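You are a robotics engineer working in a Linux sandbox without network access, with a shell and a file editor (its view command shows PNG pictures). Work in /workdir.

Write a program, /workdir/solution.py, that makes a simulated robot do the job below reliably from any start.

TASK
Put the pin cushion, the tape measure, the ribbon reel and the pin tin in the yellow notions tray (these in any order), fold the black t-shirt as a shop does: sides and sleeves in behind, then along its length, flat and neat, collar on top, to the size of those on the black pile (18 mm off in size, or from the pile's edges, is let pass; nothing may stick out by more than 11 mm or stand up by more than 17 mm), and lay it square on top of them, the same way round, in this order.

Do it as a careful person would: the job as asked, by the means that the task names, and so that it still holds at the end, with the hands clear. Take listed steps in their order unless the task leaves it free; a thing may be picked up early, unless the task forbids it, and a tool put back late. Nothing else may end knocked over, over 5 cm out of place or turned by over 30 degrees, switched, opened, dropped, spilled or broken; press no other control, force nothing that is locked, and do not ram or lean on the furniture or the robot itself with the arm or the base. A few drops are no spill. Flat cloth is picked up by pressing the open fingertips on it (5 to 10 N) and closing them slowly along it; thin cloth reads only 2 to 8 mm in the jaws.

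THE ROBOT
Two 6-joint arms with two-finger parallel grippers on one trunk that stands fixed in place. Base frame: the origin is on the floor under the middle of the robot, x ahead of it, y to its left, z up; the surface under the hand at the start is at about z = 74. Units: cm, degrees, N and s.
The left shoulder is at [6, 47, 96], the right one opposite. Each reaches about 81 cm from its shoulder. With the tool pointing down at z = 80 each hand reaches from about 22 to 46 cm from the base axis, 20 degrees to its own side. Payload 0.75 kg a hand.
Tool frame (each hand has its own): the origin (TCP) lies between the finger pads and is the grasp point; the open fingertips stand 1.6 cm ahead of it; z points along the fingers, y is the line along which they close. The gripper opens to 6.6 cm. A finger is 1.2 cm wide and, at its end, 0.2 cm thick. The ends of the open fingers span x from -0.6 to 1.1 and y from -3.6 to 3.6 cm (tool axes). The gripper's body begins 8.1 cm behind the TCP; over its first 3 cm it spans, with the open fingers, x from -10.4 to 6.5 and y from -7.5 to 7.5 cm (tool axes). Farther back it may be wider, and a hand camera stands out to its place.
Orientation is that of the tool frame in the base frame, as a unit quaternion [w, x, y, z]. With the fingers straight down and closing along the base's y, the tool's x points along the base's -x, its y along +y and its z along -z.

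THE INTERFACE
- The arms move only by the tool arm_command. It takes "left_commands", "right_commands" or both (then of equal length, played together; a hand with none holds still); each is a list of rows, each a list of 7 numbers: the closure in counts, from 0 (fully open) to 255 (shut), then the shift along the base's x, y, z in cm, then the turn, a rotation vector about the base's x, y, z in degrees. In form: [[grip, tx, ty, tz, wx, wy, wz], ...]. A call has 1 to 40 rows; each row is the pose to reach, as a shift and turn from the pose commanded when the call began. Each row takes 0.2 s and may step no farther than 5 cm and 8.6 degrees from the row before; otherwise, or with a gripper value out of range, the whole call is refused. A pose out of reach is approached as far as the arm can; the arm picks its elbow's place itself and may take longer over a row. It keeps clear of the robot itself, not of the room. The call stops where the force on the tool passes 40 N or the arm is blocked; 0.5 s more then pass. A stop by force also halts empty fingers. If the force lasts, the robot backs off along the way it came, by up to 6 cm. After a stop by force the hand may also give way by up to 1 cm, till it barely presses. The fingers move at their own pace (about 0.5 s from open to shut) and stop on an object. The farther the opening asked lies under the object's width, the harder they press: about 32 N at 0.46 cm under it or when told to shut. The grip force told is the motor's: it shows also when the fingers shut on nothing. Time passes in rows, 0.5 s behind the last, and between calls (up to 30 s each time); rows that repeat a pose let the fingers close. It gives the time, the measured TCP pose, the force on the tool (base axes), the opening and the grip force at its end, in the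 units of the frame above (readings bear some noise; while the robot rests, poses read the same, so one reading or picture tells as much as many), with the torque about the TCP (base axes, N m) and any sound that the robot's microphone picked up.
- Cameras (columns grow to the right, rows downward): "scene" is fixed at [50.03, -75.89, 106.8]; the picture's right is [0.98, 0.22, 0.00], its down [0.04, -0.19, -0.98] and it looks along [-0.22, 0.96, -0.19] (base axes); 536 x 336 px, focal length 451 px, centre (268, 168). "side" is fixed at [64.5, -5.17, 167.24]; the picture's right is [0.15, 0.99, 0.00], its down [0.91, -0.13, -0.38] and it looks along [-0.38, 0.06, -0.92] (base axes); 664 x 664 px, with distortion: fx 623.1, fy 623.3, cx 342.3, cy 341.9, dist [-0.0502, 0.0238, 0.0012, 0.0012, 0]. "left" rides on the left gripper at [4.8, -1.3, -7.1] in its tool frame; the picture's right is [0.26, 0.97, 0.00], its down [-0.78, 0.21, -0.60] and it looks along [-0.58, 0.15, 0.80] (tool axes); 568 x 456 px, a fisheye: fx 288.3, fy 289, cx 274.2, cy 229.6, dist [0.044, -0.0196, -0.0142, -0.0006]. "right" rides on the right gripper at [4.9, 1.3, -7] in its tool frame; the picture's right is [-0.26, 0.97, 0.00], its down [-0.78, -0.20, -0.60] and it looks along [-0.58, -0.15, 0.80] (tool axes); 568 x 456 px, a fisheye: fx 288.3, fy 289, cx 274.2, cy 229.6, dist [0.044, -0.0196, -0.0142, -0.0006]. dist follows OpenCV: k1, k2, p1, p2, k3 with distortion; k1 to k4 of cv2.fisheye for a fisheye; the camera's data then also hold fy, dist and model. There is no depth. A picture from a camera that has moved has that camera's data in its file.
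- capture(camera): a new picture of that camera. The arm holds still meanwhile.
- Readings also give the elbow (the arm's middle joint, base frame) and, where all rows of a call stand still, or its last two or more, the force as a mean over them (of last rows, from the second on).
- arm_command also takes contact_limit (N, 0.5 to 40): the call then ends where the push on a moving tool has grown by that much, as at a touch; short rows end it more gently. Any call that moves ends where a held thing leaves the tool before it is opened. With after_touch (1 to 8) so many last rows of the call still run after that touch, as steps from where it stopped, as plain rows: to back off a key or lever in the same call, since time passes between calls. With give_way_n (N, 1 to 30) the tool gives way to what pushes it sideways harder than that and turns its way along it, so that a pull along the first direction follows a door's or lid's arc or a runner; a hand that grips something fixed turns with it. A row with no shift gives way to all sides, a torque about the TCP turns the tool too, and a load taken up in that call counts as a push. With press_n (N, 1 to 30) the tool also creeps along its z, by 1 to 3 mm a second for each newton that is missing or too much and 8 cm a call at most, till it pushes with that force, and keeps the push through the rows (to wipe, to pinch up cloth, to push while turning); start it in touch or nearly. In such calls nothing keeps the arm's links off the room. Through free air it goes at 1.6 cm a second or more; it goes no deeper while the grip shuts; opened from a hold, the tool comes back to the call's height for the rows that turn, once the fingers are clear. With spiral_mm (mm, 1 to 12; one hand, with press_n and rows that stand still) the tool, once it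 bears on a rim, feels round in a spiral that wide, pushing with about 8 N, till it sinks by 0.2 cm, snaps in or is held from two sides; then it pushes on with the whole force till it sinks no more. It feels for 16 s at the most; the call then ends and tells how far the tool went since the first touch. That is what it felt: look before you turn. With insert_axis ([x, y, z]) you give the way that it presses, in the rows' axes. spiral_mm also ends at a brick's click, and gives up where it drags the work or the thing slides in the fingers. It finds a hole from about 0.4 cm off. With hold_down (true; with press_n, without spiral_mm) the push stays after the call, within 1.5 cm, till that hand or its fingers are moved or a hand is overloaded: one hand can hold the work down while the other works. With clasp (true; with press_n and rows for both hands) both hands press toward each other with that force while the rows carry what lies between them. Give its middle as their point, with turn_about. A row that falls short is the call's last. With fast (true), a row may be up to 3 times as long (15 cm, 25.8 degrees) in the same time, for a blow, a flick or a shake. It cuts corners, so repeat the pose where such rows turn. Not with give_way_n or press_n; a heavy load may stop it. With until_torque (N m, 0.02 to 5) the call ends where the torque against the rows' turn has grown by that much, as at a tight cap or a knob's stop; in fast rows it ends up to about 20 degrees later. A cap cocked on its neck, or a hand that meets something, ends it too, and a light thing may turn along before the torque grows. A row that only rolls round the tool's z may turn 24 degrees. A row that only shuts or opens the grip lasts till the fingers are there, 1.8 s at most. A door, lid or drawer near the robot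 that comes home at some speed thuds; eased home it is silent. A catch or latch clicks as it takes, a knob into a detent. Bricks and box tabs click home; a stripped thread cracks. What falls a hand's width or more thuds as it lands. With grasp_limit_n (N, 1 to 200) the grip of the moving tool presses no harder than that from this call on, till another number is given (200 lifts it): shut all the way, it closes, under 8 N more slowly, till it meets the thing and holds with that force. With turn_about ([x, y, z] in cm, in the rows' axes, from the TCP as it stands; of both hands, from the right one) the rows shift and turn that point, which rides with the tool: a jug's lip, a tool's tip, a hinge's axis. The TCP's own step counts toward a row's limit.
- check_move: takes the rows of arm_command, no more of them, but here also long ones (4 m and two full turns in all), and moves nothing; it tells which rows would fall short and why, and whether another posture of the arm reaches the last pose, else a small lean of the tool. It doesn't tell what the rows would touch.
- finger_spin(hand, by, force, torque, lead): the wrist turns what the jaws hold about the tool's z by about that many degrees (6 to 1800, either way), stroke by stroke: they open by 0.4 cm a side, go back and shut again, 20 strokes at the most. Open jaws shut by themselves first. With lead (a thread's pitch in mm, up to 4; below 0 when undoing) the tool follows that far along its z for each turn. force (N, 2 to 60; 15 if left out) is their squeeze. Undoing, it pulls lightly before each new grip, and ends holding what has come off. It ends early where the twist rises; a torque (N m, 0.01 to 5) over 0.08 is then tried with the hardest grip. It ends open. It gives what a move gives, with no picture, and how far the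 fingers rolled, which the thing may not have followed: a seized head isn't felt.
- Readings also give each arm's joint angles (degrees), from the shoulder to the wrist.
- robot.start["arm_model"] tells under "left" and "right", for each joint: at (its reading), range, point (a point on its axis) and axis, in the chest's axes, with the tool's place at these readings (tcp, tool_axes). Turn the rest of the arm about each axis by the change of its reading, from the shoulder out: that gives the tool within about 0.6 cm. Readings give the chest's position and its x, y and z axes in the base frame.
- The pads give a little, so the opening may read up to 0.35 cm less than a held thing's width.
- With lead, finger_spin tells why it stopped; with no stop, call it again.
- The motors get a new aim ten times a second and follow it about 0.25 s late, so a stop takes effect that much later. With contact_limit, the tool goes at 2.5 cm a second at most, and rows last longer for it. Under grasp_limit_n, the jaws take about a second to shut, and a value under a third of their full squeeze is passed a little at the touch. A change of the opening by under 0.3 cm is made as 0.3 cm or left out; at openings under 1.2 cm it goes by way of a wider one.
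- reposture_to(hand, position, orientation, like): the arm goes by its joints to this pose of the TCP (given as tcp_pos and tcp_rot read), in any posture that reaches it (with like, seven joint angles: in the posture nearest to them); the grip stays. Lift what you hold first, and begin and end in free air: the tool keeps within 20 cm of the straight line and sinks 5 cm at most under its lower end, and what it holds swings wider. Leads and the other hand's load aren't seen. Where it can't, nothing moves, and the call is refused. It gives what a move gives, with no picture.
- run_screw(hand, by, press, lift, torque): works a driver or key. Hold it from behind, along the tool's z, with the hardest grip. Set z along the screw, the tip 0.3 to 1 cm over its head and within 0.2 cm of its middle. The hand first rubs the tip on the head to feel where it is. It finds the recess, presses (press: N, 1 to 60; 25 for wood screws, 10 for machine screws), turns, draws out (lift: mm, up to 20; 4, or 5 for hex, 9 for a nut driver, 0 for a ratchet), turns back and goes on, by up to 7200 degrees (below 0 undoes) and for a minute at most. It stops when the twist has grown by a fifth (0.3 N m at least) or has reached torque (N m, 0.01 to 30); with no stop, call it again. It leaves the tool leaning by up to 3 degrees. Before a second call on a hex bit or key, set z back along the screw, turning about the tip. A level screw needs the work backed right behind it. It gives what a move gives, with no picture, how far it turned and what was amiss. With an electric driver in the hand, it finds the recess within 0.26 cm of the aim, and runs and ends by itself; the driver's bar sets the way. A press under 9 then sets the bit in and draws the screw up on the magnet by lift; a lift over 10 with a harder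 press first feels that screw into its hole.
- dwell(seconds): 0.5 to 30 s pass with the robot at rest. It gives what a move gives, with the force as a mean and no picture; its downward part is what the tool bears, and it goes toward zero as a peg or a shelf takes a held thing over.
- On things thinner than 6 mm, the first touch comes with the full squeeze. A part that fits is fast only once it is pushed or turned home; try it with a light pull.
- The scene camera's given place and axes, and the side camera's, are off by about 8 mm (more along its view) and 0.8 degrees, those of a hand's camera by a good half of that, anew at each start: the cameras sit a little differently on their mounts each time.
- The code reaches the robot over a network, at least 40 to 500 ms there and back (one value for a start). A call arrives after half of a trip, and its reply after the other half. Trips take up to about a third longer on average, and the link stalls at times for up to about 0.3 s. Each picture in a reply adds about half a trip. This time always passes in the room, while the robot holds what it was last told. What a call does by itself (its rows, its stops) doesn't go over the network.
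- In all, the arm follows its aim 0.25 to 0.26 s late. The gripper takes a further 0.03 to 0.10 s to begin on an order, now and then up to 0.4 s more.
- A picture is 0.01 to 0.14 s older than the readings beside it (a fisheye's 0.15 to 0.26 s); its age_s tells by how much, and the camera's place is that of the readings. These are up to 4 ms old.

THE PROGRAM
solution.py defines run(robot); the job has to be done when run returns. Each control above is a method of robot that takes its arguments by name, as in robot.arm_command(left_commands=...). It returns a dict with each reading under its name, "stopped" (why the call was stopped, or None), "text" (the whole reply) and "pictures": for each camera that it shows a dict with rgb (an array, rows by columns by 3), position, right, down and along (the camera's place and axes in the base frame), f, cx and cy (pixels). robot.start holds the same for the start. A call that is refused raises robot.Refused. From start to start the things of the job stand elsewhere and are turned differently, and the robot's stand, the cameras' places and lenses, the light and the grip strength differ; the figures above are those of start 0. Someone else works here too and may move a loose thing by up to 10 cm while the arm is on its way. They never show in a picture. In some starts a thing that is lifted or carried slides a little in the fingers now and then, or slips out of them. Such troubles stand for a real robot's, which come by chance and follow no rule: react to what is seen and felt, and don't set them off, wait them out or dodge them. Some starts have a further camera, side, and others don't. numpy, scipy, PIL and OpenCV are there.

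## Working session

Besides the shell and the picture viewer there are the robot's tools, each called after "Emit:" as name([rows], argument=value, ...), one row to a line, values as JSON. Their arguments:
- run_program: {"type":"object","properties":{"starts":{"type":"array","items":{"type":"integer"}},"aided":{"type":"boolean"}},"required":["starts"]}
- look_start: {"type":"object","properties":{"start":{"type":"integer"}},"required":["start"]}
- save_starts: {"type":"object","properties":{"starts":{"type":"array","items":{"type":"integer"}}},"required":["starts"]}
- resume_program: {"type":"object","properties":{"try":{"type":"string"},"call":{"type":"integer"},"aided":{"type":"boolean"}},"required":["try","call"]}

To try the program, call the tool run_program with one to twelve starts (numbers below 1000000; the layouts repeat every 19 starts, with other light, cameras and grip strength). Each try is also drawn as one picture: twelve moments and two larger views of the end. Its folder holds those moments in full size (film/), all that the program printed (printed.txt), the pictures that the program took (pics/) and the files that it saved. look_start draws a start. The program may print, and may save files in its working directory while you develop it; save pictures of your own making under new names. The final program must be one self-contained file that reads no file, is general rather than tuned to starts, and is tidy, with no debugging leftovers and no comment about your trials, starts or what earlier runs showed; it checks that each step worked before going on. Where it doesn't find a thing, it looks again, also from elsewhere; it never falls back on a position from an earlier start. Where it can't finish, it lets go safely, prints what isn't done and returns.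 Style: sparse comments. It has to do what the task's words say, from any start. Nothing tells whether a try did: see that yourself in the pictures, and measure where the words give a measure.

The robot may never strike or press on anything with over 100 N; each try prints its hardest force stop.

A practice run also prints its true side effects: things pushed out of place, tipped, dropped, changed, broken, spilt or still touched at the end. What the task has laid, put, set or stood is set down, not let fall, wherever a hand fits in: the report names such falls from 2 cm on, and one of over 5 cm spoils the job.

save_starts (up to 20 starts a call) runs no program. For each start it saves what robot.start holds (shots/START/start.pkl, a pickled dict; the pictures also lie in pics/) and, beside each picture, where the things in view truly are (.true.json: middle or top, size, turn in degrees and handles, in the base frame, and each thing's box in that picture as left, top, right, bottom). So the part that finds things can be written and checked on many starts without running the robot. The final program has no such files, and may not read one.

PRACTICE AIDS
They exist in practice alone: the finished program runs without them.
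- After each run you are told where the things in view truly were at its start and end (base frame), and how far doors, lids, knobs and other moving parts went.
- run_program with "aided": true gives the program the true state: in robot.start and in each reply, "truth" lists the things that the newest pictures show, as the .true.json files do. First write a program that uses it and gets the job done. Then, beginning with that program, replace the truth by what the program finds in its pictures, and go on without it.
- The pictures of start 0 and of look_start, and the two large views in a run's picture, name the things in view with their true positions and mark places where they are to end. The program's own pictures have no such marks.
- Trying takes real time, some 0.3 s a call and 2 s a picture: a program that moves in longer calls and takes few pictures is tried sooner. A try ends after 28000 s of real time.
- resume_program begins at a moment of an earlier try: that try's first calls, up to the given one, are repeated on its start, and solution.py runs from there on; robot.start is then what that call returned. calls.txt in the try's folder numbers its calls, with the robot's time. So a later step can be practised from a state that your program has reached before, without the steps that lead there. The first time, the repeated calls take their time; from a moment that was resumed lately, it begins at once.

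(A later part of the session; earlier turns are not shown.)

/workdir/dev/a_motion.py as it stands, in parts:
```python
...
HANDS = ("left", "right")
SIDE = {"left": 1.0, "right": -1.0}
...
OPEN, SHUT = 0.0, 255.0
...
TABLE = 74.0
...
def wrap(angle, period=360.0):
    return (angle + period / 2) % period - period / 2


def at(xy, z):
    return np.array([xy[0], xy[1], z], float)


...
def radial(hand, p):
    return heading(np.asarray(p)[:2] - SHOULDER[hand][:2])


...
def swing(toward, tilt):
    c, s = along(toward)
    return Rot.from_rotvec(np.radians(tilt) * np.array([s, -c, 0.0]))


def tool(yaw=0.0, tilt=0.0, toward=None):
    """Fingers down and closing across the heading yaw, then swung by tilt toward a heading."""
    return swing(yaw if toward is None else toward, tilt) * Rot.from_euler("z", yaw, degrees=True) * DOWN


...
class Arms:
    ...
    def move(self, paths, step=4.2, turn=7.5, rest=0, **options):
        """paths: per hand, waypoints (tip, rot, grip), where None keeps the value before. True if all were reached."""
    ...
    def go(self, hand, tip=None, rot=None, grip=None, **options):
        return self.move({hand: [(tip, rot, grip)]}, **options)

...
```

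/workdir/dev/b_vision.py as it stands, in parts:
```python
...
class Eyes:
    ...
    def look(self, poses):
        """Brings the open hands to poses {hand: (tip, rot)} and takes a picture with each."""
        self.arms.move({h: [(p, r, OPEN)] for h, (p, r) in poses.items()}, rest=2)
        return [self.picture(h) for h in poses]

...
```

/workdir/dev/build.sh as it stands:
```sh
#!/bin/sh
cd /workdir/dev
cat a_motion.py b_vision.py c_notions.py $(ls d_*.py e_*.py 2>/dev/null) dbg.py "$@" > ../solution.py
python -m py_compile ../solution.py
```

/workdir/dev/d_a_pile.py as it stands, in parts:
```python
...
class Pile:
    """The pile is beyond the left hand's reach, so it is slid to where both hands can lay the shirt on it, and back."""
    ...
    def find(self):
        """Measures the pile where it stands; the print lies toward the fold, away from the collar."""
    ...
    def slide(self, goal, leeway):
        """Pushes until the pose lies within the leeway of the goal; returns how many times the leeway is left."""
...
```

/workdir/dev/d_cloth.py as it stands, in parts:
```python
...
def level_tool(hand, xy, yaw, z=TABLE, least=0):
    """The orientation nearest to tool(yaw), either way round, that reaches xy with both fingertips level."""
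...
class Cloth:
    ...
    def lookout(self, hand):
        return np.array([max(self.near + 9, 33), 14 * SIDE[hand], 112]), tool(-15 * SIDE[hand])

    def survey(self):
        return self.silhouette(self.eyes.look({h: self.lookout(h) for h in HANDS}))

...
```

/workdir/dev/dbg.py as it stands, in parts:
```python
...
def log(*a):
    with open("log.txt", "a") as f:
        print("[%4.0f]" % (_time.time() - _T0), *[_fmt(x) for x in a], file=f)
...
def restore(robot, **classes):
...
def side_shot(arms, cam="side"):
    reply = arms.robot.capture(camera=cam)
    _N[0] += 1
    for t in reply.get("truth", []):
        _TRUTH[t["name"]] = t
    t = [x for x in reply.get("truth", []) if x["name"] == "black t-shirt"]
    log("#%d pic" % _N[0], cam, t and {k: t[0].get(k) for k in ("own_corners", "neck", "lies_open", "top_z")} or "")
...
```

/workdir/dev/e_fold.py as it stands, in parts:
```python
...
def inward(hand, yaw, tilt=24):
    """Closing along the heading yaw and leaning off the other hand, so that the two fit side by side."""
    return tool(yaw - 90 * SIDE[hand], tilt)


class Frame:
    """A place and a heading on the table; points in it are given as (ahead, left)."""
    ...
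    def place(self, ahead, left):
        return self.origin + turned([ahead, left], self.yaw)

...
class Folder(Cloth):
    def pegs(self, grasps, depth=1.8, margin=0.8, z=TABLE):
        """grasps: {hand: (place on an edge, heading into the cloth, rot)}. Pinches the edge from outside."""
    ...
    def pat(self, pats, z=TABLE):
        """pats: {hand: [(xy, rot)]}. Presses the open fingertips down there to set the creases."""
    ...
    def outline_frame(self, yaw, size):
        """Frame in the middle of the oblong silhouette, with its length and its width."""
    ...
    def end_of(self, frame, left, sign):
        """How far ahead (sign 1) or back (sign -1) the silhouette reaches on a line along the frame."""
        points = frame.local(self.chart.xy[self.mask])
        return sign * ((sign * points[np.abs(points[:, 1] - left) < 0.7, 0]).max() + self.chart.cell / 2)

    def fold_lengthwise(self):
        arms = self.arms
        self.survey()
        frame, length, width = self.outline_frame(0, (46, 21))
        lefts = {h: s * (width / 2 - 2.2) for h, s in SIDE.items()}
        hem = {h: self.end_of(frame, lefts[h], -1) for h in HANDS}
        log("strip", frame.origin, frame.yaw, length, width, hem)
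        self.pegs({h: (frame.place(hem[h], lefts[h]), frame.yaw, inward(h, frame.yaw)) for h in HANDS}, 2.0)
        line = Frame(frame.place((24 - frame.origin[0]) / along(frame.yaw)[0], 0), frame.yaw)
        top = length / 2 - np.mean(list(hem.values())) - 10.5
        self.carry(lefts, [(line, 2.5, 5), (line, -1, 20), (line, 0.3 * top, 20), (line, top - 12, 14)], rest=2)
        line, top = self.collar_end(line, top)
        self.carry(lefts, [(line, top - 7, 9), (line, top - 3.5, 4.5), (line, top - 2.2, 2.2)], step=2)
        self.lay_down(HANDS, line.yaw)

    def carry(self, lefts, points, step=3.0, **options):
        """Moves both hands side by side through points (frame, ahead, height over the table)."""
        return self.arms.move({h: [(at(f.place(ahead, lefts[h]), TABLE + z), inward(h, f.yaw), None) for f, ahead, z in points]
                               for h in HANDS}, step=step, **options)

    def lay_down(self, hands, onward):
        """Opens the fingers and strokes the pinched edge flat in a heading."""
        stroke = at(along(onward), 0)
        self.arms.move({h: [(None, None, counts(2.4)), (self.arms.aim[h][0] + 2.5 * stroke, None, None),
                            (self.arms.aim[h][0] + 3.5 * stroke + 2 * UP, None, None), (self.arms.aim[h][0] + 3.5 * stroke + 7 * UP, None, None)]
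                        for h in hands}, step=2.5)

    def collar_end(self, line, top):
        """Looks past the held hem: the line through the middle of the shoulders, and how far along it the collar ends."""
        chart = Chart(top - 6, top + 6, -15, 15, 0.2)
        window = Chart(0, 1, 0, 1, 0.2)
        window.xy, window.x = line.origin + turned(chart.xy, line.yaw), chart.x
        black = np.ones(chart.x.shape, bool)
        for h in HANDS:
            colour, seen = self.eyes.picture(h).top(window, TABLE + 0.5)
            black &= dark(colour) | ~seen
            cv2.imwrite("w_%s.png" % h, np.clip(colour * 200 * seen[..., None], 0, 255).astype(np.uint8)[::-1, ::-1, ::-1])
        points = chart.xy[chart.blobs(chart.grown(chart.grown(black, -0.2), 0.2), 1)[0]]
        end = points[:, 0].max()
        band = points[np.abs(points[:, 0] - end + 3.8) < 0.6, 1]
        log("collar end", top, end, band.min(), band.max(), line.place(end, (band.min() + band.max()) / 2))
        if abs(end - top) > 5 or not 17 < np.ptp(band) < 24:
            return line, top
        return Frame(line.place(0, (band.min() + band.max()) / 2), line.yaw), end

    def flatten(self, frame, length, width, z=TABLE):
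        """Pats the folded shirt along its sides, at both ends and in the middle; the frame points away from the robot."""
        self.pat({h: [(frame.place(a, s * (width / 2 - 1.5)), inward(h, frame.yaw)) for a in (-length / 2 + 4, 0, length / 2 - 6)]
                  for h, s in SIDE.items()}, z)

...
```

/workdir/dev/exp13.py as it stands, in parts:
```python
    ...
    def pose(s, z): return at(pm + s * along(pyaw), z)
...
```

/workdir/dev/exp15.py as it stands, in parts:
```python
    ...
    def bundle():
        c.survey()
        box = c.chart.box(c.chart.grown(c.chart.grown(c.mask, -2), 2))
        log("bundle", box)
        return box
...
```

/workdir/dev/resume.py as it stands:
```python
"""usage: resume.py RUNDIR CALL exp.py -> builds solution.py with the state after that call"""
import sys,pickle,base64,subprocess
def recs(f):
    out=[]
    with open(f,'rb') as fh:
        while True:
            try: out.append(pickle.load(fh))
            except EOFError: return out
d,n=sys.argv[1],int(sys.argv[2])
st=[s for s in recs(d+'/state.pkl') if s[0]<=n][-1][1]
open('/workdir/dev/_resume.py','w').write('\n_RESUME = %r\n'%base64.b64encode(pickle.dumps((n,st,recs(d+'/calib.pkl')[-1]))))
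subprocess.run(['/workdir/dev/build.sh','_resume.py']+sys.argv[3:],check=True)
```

```bash
cd /workdir; python - <<'E'
s=open('/workdir/dev/e_fold.py').read()
a=s.index("    def flatten(")
s=s[:a]+'''    def bundle(self, yaw=0.0):
        self.survey()
        frame, length, width = self.outline_frame(yaw, (24, 21))
        log("bundle", frame.origin, frame.yaw, length, width)
        return frame, length, width

    def set_aside(self):
        """Sets the side creases, then slides the folded shirt to the left under a light press."""
        arms, hand = self.arms, "left"
        frame, length, width = self.bundle()
        self.pat({h: [(frame.place(a, s * (width / 2 - 1.3)), inward(h, frame.yaw)) for a in (length / 2 - 4.5, length / 2 - 13.5)]
                  for h, s in SIDE.items()})
        arms.go("right", (32, -32, 100), tool(), OPEN)
        spot = np.array([max(self.near + 18, 52), 12.0])
        rot = level_tool(hand, frame.origin, radial(hand, frame.origin))
        arms.move({hand: [(at(frame.origin, TABLE + z), rot, OPEN) for z in (8, 3, 1.1)]
                   + [(at(spot, TABLE + z), Rot.from_euler("z", -frame.yaw / 2, degrees=True) * rot, None) for z in (1.0, 8)]}, step=3)
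        arms.go(hand, (36, 28, 104), tool(), OPEN)

    def lay_on_pile(self):
        arms, pile = self.arms, self.pile
        frame, length, width = self.bundle()
        lefts = {h: s * (width / 2 - 2.6) for h, s in SIDE.items()}
        self.pegs({h: (frame.place(self.end_of(frame, lefts[h], -1), lefts[h]), frame.yaw, swing(frame.yaw, 25) * inward(h, frame.yaw))
                   for h in HANDS}, 2.4, 0.9)
        goal, hang, top = Frame(pile.pose, wrap(pile.pose[2] - 180)), 24.0, pile.height
        end = length / 2 - 1.4
        self.carry(lefts, [(frame, -length / 2 + 1.5 + 0.6 * z, z) for z in (4, 12, 20)] + [(frame, 2, top + hang + 3),
                           (goal, end - hang - 4, top + hang + 2)], rest=2)
        side_shot(arms, "scene")
        self.carry(lefts, [(goal, end - 14, top + 12)], step=2.5)
        side_shot(arms, "scene")
        self.carry(lefts, [(goal, end - 6, top + 4), (goal, end - 3, top + 2.4), (goal, end, top + 1.8)], step=2)
        side_shot(arms, "scene")
        self.lay_down(HANDS, goal.yaw)
        return goal
'''
s=s.replace("[(line, top - 7, 9), (line, top - 3.5, 4.5), (line, top - 2.2, 2.2)]","[(line, top - 6, 9), (line, top - 1.5, 4), (line, top + 0.2, 1.8)]")
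s=s.replace('''            cv2.imwrite("w_%s.png" % h, np.clip(colour * 200 * seen[..., None], 0, 255).astype(np.uint8)[::-1, ::-1, ::-1])
''','')
open('/workdir/dev/e_fold.py','w').write(s)
E
cat > dev/exp20.py <<'E'


def run(robot):
    S = restore(robot, cloth=Folder)
    c, arms, eyes = S["cloth"], S["arms"], S["eyes"]
    c.pile = S["pile"] = Pile(arms, eyes, c.near, (*c.pile.mean(0), 30))
    c.fold_lengthwise()
    c.set_aside()
    side_shot(arms)
    c.pile.find()
    log("left", c.pile.slide(np.array([43, -19, 210.]), np.array([2.5, 2, 9])))
    goal = c.lay_on_pile()
    eyes.look({h: c.lookout(h) for h in HANDS})
    side_shot(arms)
    side_shot(arms, "scene")
    top = TABLE + c.pile.height
    c.pat({h: [(goal.place(10.5, s * 7.5), tool(goal.yaw - 30 * s, 15, goal.yaw - 90 * s))] for h, s in SIDE.items()}, top)
    arms.go("left", (36, 28, 104), tool(), OPEN)
    c.pat({"right": [(goal.place(a, 0), tool(goal.yaw)) for a in (10.5, 0)]}, top)
    eyes.look({h: c.lookout(h) for h in HANDS})
    side_shot(arms)
    side_shot(arms, "scene")
E
python dev/resume.py runs/019_start12 149 exp20.py
```

```text
(no output)
```

Emit:
resume_program(try="019_start12", call=149, aided=true)

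```text
start 12: the program ran to its end; ended at 525 s after 104 calls; force stops 2, the hardest at 40 N; side effects: fold pile was pushed out of place; fold pile was pushed out of place; picture: runs/028_start12/film.png
truly, at the start (base frame, cm): pin cushion middle [39.6, 26.7, 75.6], turned -80.0 degrees; yellow notions tray top [58.1, 24.5, 74.4], turned 63.0 degrees; tape measure middle [30.6, 8.0, 75.0], turned -65.0 degrees; ribbon reel middle [33.3, 19.4, 75.1], turned -96.0 degrees; pin tin middle [41.5, 5.8, 75.0], turned -82.0 degrees; black t-shirt middle [51.2, -27.8, 77.0], its own corners (two of the hem, then the upper outer ends) [[43.7, -25.1, 74.2], [49.9, -30.5, 74.4], [49.3, -36.2, 74.1], [46.5, -18.4, 74.1]], the middle of its top edge [60.9, -31.1, 74.9], 18% lying open; notions tray middle [58.1, 24.5, 75.5], turned -117.0 degrees
truly, at the end (base frame, cm): pin cushion middle [68.4, 35.8, 76.0], turned -39.0 degrees; yellow notions tray top [64.6, 39.2, 74.4], turned 89.0 degrees; tape measure middle [68.7, 42.5, 75.4], turned -11.0 degrees; ribbon reel middle [61.9, 35.8, 75.5], turned -61.0 degrees; pin tin middle [61.6, 42.7, 75.4], turned -4.0 degrees; black t-shirt middle [34.8, -0.5, 76.5], its own corners (two of the hem, then the upper outer ends) [[31.5, -7.8, 78.2], [31.5, 2.2, 74.2], [33.2, -2.4, 77.6], [22.1, 2.1, 66.4]], the middle of its top edge [27.6, -2.4, 74.2], 22% lying open; folded black t-shirt middle [35.6, -18.8, 77.1], turned 32.0 degrees; folded black t-shirt middle [36.7, -18.5, 75.0], turned 18.0 degrees
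```

```bash
cd /workdir; ls dev runs | head -100
```

```text
dev:
_resume.py
a_motion.py
b_vision.py
base0.py
build.sh
c_notions.py
cal.py
cal2.py
cal3.py
cal4.py
cal5.py
cam.py
d_a_pile.py
d_cloth.py
dbg.py
e_fold.py
exp1.py
exp10.py
exp11.py
exp12.py
exp13.py
exp14.py
exp15.py
exp16.py
exp17.py
exp18.py
exp19.py
exp2.py
exp20.py
exp3.py
exp4.py
exp5.py
exp6.py
exp7.py
exp8.py
exp9.py
lib10.py
old
old_motion.py
resume.py
tex.py

runs:
003_start9
004_start0
005_start0
005_start10
005_start2
006_start1003
006_start1004
006_start101
006_start123456
006_start13
006_start15
006_start16
006_start2
006_start21
006_start6
006_start9
006_start999998
007_start0
007_start12
007_start3
007_start8
008_start1
008_start12
008_start15
008_start4
009_start1
009_start12
009_start4
010_start12
011_start12
012_start12
013_start12
014_start12
015_start12
016_start12
017_start12
018_start12
019_start12
020_start12
021_start12
022_start12
023_start12
024_start12
025_start12
026_start12
027_start12
028_start12
```

```bash
cd /workdir; cat tmp/lg.sh; cat tmp/v.py; cat tmp/z.py; cat tmp/ld.py; grep -E "PILE|PUSH|bundle|NOTOK|TEXT" runs/028_start12/log.txt | cut -c1-260 | head -90
```

```text
#!/bin/bash
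grep -v 'pic [lr]' runs/$1/log.txt | grep -v 'w 6\.[0-9]' | sed -e "s/'own_corners'/c/; s/'lies_open'/open/; s/{'grasp_limit_n': 200}//; s/, /,/g; s/^\[ *[0-9]*\] //" | cut -c1-${2:-170}
tail -1 runs/$1/log.txt | cut -c1-7; grep -A8 Traceback runs/$1/printed.txt | tail -5
exec(open('tmp/ld.py').read())
import cam
rows=[]
n=int(sys.argv[1])
for d in sys.argv[2:]:
    fs=[f for f in sorted(glob.glob('runs/'+d+'/pics/*.png')) if '/000' not in f and ('side' in f or 'scene' in f)][-n:]
    for f in fs:
        if 'side' in f: rows.append(gam(cam.ortho(cam.load(f),74,15,85,-45,45,.2),.6))
        else: rows.append(gam(cv2.resize(cv2.imread(f)[:,50:482],(450,350)),.6))
cv2.imwrite('tmp/a.png',tile(rows,(n if n<=4 else 3 if n in (5,6,9) else 4) if n>1 else 3))
"""zoomed views: z.py N run [x0 x1 y0 y1]"""
exec(open('tmp/ld.py').read())
import cam
n=int(sys.argv[1]); box=[float(v) for v in sys.argv[3:7]] or [22,80,-22,26]
fs=[f for f in sorted(glob.glob('runs/'+sys.argv[2]+'/pics/*.png')) if '/000' not in f and ('side' in f or 'scene' in f)][-n:]
ims=[]
for f in fs:
    if 'side' in f: im=cam.ortho(cam.load(f),74,*box,(box[1]-box[0])/480)
    else:
        im=cv2.imread(f)[100:260,60:380]; im=cv2.resize(im,None,fx=1.6,fy=1.6,interpolation=cv2.INTER_CUBIC)
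    ims.append(gam(im,.5))
H=max(i.shape[0] for i in ims)
side=[i for i,f in zip(ims,fs) if 'side' in f]; sc=[i for i,f in zip(ims,fs) if 'scene' in f]
sc=[np.vstack([sc[k][:240],sc[k+1][:240] if k+1<len(sc) else 0*sc[k][:240]]) for k in range(0,len(sc),2)]
cv2.imwrite('tmp/a.png',np.hstack([cv2.resize(i,(i.shape[1],480)) for i in side+sc]))
import sys,glob,pickle,time,os
exec(open('solution.py').read())
log=print; _keep=lambda *a:0
sys.path.insert(0,'dev')
from cam import tile,gam
def recs(f):
    out=[]
    with open(f,'rb') as fh:
        while True:
            try: out.append(pickle.load(fh))
            except EOFError: return out
def pics(d):
    """{call: Picture} of a run, calibrated; .truth attached"""
    e,cl=recs(d+'/calib.pkl')[-1]; cl={h:cv2.imdecode(np.frombuffer(c,np.uint8),0) for h,c in cl.items()}
    fs=[f for f in sorted(glob.glob(d+'/pics/*.png')) if '/000' not in f and ('left' in f or 'right' in f)]
    out={}; R=recs(d+'/shots.pkl')
    for f,(n,h,data,reading,truth) in zip(fs[len(fs)-len(R):],R):
        data['rgb']=cv2.imread(f)[:,:,::-1]; p=Picture(data,h,*reading).prepare(e[h],cl[h]); p.truth={t['name']:t for t in truth or []}; p.file=f; out[n]=p
    return out
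def show(colour,seen=None,g=.6):
    im=(np.clip(colour*.8,0,1)**g*255).astype(np.uint8)
    if seen is not None: im[~seen]=(40,0,60)
    return np.ascontiguousarray(im[::-1,::-1,::-1])
def px(ch,p):
    i=(np.asarray(p)[...,:2]-ch.origin)/ch.cell
    return np.round(np.stack([ch.x.shape[1]-1-i[...,1],ch.x.shape[0]-1-i[...,0]],-1)).astype(int)
def grid(im,ch,step=10):
    for x in range(-100,100,step):
        for y in range(-100,100,step): cv2.drawMarker(im,tuple(px(ch,(x,y)).tolist()),(0,0,255),cv2.MARKER_CROSS,3)
        cv2.putText(im,str(x),(0,int(px(ch,(x,0))[1])),0,.35,(0,0,255)); cv2.putText(im,str(x),(int(px(ch,(0,x))[0])-6,9),0,.35,(0,0,255))
    return im
[  82] bundle [51.61, 2.88] 6.43 24.79 20.54
[ 127] PILE [46.75, -63.53, 30.84] [22.41, 20.12] [0.0, 0.0, 0.0, 0.0] [[46.2, -64.0, 32.0], [46.7, -64.5, 33.0], [46.9, -63.7, 30.0]]
[ 132] PUSH [0, -0.52, 2.79, 42.75] expect [54.99, -42.55, 100.69]
[ 139] #171 t=319.1 r 26 to [60.1, -59.2, 74.9] tilt 31 err [-22.3, -15.4, -0.2] F [0, 0, -1] w 0.0  stopped in row 4 (right hand): the force on the tool passed its limit at 40 N (the readings are from after the stop); the commanded pose is now the measured on
[ 139] TEXT ['stops so far: 3, the hardest at 40 N', 'stopped in row 4 (right hand): the force on the tool passed its limit at 40 N (the readings are from after the stop); the commanded pose is now the measured one']
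[ 140] #172 t=320.2 r 12 to [60.0, -61.7, 90.0] tilt 32 err [-20.5, -12.5, -15.3] F [2, 0, 0] w 0.01  stopped in row 3 (right hand): the force on the tool passed its limit at 40 N (the readings are from after the stop); the commanded pose is now the measured o
[ 140] TEXT ['stops so far: 4, the hardest at 40 N', 'stopped in row 3 (right hand): the force on the tool passed its limit at 40 N (the readings are from after the stop); the commanded pose is now the measured one']
[ 147] PILE [47.14, -60.86, 115.94] [22.39, 20.15] [0.0, 0.0, 0.0, 0.0] [[49.9, -60.8, 31.0], [48.6, -62.5, 31.0], [48.0, -62.5, 30.0]]
[ 152] PUSH [0, -0.68, -5.59, 4.79] expect [44.61, -56.83, 139.51]
[ 171] PILE [43.56, -56.03, 135.81] [22.37, 20.16] [1.5, 0.0, 0.0, 0.0] [[44.9, -55.1, 55.0], [44.1, -57.1, 56.0], [44.0, -57.5, 54.0]]
[ 175] PUSH [3, -0.4, 7.87, 39.62] expect [49.16, -33.32, 180.77]
[ 199] PILE [53.06, -36.02, 171.26] [22.36, 20.16] [0.57, 0.0, 0.0, 0.0] [[54.1, -34.0, 84.0], [55.1, -35.9, 85.0], [55.3, -36.1, 84.0]]
[ 200] PUSH [3, -0.59, 18.0, 19.92] expect [43.55, -18.97, 211.03]
[ 219] PILE [50.25, -16.22, 202.25] [22.34, 20.19] [0.57, 0.0, 0.0, -0.53] [[48.1, -15.3, 108.0], [49.1, -16.4, 109.0], [49.1, -16.5, 109.0]]
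[ 219] PUSH [1, -0.39, -18.0, 8.14] expect [53.31, -23.62, 238.77]
[ 240] PILE [54.65, -21.11, 237.72] [22.34, 20.2] [0.57, 0.0, 0.0, -1.14] [[54.6, -18.4, 179.0], [57.9, -25.2, 146.0], [55.4, -24.0, 140.0]]
[ 241] PUSH [3, 0.07, 18.0, 7.94] expect [47.43, -17.9, 218.41]
[ 264] PILE [49.03, -15.15, 208.58] [22.35, 20.21] [0.57, 0.11, 0.0, -1.14] [[51.2, -12.6, 146.0], [51.2, -20.1, 113.0], [47.9, -16.4, 113.0]]
[ 264] PUSH [1, 0.63, -18.0, 10.73] expect [48.77, -25.8, 184.61]
[ 303] PILE [48.93, -27.72, 184.99] [22.36, 20.22] [0.57, 0.11, 0.0, -1.5] [[49.0, -33.1, 90.0], [57.4, -23.7, 155.0], [47.3, -28.0, 91.0]]
[ 303] PUSH [3, -0.6, 14.66, 10.37] expect [43.43, -19.02, 210.33]
[ 323] PILE [42.4, -21.67, 192.35] [22.37, 20.23] [0.57, -1.24, 0.0, -1.5] [[44.2, -23.4, 95.0], [40.2, -21.6, 99.0], [57.4, -15.3, 143.0]]
[ 323] PUSH [3, -0.75, -4.76, 2.14] expect [41.89, -19.59, 204.59]
[ 355] PILE [41.61, -21.64, 189.75] [22.37, 20.25] [0.57, -1.24, 0.0, -0.27] [[41.9, -25.0, 122.0], [39.6, -21.4, 100.0], [57.0, -13.4, 136.0]]
[ 356] PUSH [3, -0.75, -3.92, 1.9] expect [41.24, -19.79, 200.43]
[ 390] PILE [40.13, -19.0, 201.79] [22.38, 20.26] [0.57, -1.24, 0.0, 0.95] [[40.2, -21.8, 133.0], [38.2, -19.1, 108.0], [56.3, -12.3, 130.0]]
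[ 391] PUSH [2, -0.41, -5.39, 2.18] expect [42.17, -18.26, 208.87]
[ 419] PILE [42.26, -18.61, 202.5] [22.39, 20.27] [0.57, -1.24, 0.0, 0.17] [[42.9, -21.6, 135.0], [40.6, -19.0, 111.0], [57.9, -12.3, 136.0]]
[ 424] bundle [56.51, -0.4] 7.55 29.58 43.91
```

```bash
cd /workdir; cat dev/a_motion.py
```

```text
"""Clears the notions into their tray, folds the black t-shirt and lays it on the pile.

Poses are those of the fingertips, in the base frame, in cm and degrees.
"""
from itertools import combinations, product

import cv2
import numpy as np
from scipy import ndimage
from scipy.optimize import least_squares
from scipy.spatial.transform import Rotation as Rot

HANDS = ("left", "right")
SIDE = {"left": 1.0, "right": -1.0}
SHOULDER = {h: np.array([6.0, 47.0 * SIDE[h], 96.0]) for h in HANDS}
UPPER_ARM, FOREARM, HAND, TIP, JAWS = 30.58, 30.0, 20.0, 1.6, 6.6
SOFTNESS = np.array([0, 0.025, 0.009, 0.1, 0.04, 0])
FRICTION = np.array([0.05, 0.8, 0.35, 0.2, 0.2, 0.1])
OPEN, SHUT = 0.0, 255.0
STILL = (None, None, None)
TABLE = 74.0
UP = np.array([0.0, 0.0, 1.0])
DOWN = Rot.from_matrix(np.diag([-1.0, 1.0, -1.0]))


class Trouble(Exception):
    """A step that could not be done."""


# ---------------------------------------------------------------- geometry

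def norm(v):
    return float(np.linalg.norm(v))


def unit(v):
    return np.asarray(v, float) / (norm(v) + 1e-12)


def heading(v):
    return float(np.degrees(np.arctan2(v[1], v[0])))


def along(angle):
    return np.array([np.cos(np.radians(angle)), np.sin(np.radians(angle))])


def turned(points, angle):
    c, s = along(angle)
    return np.asarray(points, float) @ np.array([[c, s], [-s, c]])


def wrap(angle, period=360.0):
    return (angle + period / 2) % period - period / 2


def at(xy, z):
    return np.array([xy[0], xy[1], z], float)


def other(hand):
    return HANDS[1 - HANDS.index(hand)]


def radial(hand, p):
    return heading(np.asarray(p)[:2] - SHOULDER[hand][:2])


def distance(hand, p):
    return norm(np.asarray(p)[:2] - SHOULDER[hand][:2])


def swing(toward, tilt):
    c, s = along(toward)
    return Rot.from_rotvec(np.radians(tilt) * np.array([s, -c, 0.0]))


def tool(yaw=0.0, tilt=0.0, toward=None):
    """Fingers down and closing across the heading yaw, then swung by tilt toward a heading."""
    return swing(yaw if toward is None else toward, tilt) * Rot.from_euler("z", yaw, degrees=True) * DOWN


def counts(width):
    return float(np.clip(SHUT * (1 - width / JAWS), OPEN, SHUT))


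# ---------------------------------------------------------------- arms

class Posture:
    """The arm's joints for a fingertip pose; spare is the reach left over."""

    def __init__(self, hand, tip, rot):
        x, y, z = rot.as_matrix().T
        shoulder, wrist = SHOULDER[hand], tip - (HAND + TIP) * z
        w = wrist - shoulder
        r, d = np.hypot(w[0], w[1]), norm(w)
        lowest = np.radians(81.0)
        if np.arctan2(r, w[2]) > lowest:
            spare = FOREARM - np.hypot(max(r - UPPER_ARM * np.sin(lowest), 0.0), w[2] - UPPER_ARM * np.cos(lowest))
        else:
            spare = UPPER_ARM + FOREARM - d
        self.spare = min(spare, d - 14.0)
        cos = min((UPPER_ARM ** 2 + d * d - FOREARM ** 2) / (2 * UPPER_ARM * d), 1.0)
        upper = np.arctan2(r, w[2]) - np.arccos(cos)
        out, side = np.array([w[0], w[1], 0.0]) / r, np.array([-w[1], w[0], 0.0]) / r
        elbow = shoulder + UPPER_ARM * (np.sin(upper) * out + np.cos(upper) * UP)
        fore = unit(wrist - elbow)
        under = fore[2] * out - (fore @ out) * UP
        twist = np.arctan2(z @ side, z @ under)
        hinge = np.cos(twist) * side - np.sin(twist) * under
        roll = np.arctan2(hinge @ x, hinge @ y)
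        bend = np.arccos(fore[2]) - upper
        self.angles = np.degrees([np.arctan2(w[1], w[0]), upper, bend, twist, np.arccos(np.clip(fore @ z, -1, 1)), roll])
        self.axes = np.array([UP, side, side, fore, hinge, z])
        self.pivots = np.array([shoulder, shoulder, elbow, wrist, wrist, wrist])
        self.tip, self.rot = tip, rot

    def lack(self, margin=1.2):
        """How far the pose lies outside what the arm does with ease."""
        twist, pitch = self.angles[3:5]
        return max(margin - self.spare, 0) + 0.3 * (max(18 - pitch, 0) + max(pitch - 119, 0) + max(abs(twist) - 100, 0))

    def response(self, point):
        """Turn and shift of a point of the hand for one degree of each joint."""
        return np.radians(self.axes.T), np.radians(np.cross(self.axes, point - self.pivots).T)

    def changed(self, by):
        """The fingertip pose after small changes of the joints."""
        turn, shift = self.response(self.tip)
        return self.tip + shift @ by, Rot.from_rotvec(turn @ by) * self.rot

    def sag(self):
        """How far the soft joints give under the hand's weight."""
        lever = self.tip - self.rot.apply([0, 0, 14.0]) - self.pivots
        return SOFTNESS * (np.cross(lever, -UP) * self.axes).sum(1)


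def leaning(hand, tip, rot, margin=1.2):
    """The orientation rot, swung toward or away from the shoulder no more than the reach demands."""
    toward = radial(hand, tip)
    best, least = rot, np.inf
    for tilt in sorted(np.arange(-60.0, 100.0, 1.5), key=abs):
        swung = swing(toward, tilt) * rot
        lack = Posture(hand, tip, swung).lack(margin)
        if lack == 0:
            return swung
        if lack < least:
            best, least = swung, lack
    return best


def between(start, goal, step, turn):
    """Evenly spaced rows from start (left out) to goal, within the given shift and turn."""
    n, turns = 1, {}
    for h, (p, r, _) in goal.items():
        turns[h] = (r * start[h][1].inv()).as_rotvec()
        shift = norm(p - start[h][0]) + TIP * norm(turns[h])
        n = max(n, int(np.ceil(shift / step)), int(np.ceil(np.degrees(norm(turns[h])) / turn)))
    return [{h: (p + s * (goal[h][0] - p), Rot.from_rotvec(s * turns[h]) * r, g + s * (goal[h][2] - g))
             for h, (p, r, g) in start.items()} for s in np.arange(1, n) / n] + [goal]


class Arms:
    """Moves the fingertips through waypoints, allowing for the joints' offsets, sag and friction."""

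    def __init__(self, robot):
        self.robot = robot
        self.reply = robot.start
        self.offsets = {h: np.zeros(6) for h in HANDS}
        self.grip = {h: OPEN for h in HANDS}
        self.aim, self.sent, self.lead, self.unsure = {}, {}, {}, set()
        for h in HANDS:
            self.take_over(h)

    def take_over(self, hand):
        """Goes on from where the hand has got to."""
        posture = Posture(hand, *self.reading(hand))
        self.aim[hand], self.sent[hand] = posture.changed(self.offsets[hand]), posture.changed(-posture.sag())
        self.lead[hand] = np.zeros(6)
        self.unsure.add(hand)

    def pin_down(self, hand):
        """After a move through free air, what the hand misses by tells the pose that was really commanded."""
        tip, rot = Posture(hand, *self.reading(hand)).changed(self.offsets[hand])
        (aim, aim_rot), (sent, sent_rot) = self.aim[hand], self.sent[hand]
        self.sent[hand] = sent + tip - aim, rot * aim_rot.inv() * sent_rot
        self.unsure.remove(hand)

    def reading(self, hand):
        w, x, y, z = self.reply[hand + "_tcp_rot"]
        rot = Rot.from_quat([x, y, z, w])
        return np.array(self.reply[hand + "_tcp_pos"], float) + rot.apply([0, 0, TIP]), rot

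    def tip(self, hand):
        return Posture(hand, *self.reading(hand)).changed(self.offsets[hand])[0]

    def width(self, hand):
        return float(self.reply[hand + "_gripper_width"])

    def force(self, hand):
        return np.array(self.reply[hand + "_force"], float)

    def move(self, paths, step=4.2, turn=7.5, rest=0, **options):
        """paths: per hand, waypoints (tip, rot, grip), where None keeps the value before. True if all were reached."""
        pace = 3 if options.get("fast") else 1
        rows = [{h: (*self.aim[h], self.grip[h]) for h in paths}]
        for i in range(max(map(len, paths.values()))):
            goal = {}
            for h, path in paths.items():
                point = path[i] if i < len(path) else STILL
                p, r, g = (old if new is None else new for new, old in zip(point, rows[-1][h]))
                p = np.asarray(p, float)
                goal[h] = (p, r if point[0] is None and point[1] is None else leaning(h, p, r), g)
            for row in between(rows[-1], goal, step, turn):
                if row is not goal:
                    row = {h: (p, leaning(h, p, r, 0.6), g) for h, (p, r, g) in row.items()}
                rows += between(rows[-1], row, 4.6 * pace, 8.0 * pace)
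        sent = [{h: (*self.sent[h], self.grip[h]) for h in paths}]
        angles = {h: Posture(h, *self.aim[h]).angles for h in paths}
        for row in rows[1:] + rest * rows[-1:]:
            command = {}
            for h, (p, r, g) in row.items():
                posture = Posture(h, p, r)
                self.lead[h] = np.clip(self.lead[h] + wrap(posture.angles - angles[h]) / 0.3, -1, 1)
                angles[h], self.aim[h] = posture.angles, (p, r)
                command[h] = (*posture.changed(FRICTION * self.lead[h] - posture.sag() - self.offsets[h]), g)
            sent += between(sent[-1], command, 4.95 * pace, 8.55 * pace)
        done = all(self.play(sent[first:first + 40], options) for first in range(1, len(sent), 40))
        for h in paths:
            if not done:
                self.take_over(h)
            elif h in self.unsure and self.aim[h][0][2] > TABLE + 9 and norm(self.aim[h][0] - rows[0][h][0]) > 4:
                self.pin_down(h)
        return done

    def play(self, rows, options):
        commands = {}
        for h in rows[0]:
            p0, r0 = self.sent[h]
            tcp0 = p0 - r0.apply([0, 0, TIP])
            commands[h + "_commands"] = [
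                np.r_[g, p - r.apply([0, 0, TIP]) - tcp0, (r * r0.inv()).as_rotvec(degrees=True)].tolist()
                for p, r, g in (row[h] for row in rows)]
        self.reply = self.robot.arm_command(**commands, **options)
        done = not self.reply["stopped"] and "out of reach" not in self.reply["text"]
        for h, (p, r, self.grip[h]) in rows[-1].items():
            tip, rot = self.reading(h)
            self.sent[h] = p, r
            done &= norm(tip - p) < 4.5 and (rot * r.inv()).magnitude() < np.radians(11)
        return done

    def go(self, hand, tip=None, rot=None, grip=None, **options):
        return self.move({hand: [(tip, rot, grip)]}, **options)

    def reach(self, hand, tip, rot=None, grip=None, within=0.35):
        """Goes to a place and makes up for what is left of the way."""
        done = self.go(hand, tip, rot, grip, step=3.0)
        miss = tip - self.tip(hand)
        if done and norm(miss) > within:
            done = self.go(hand, tip + np.clip(miss, -1, 1))
        return done
```

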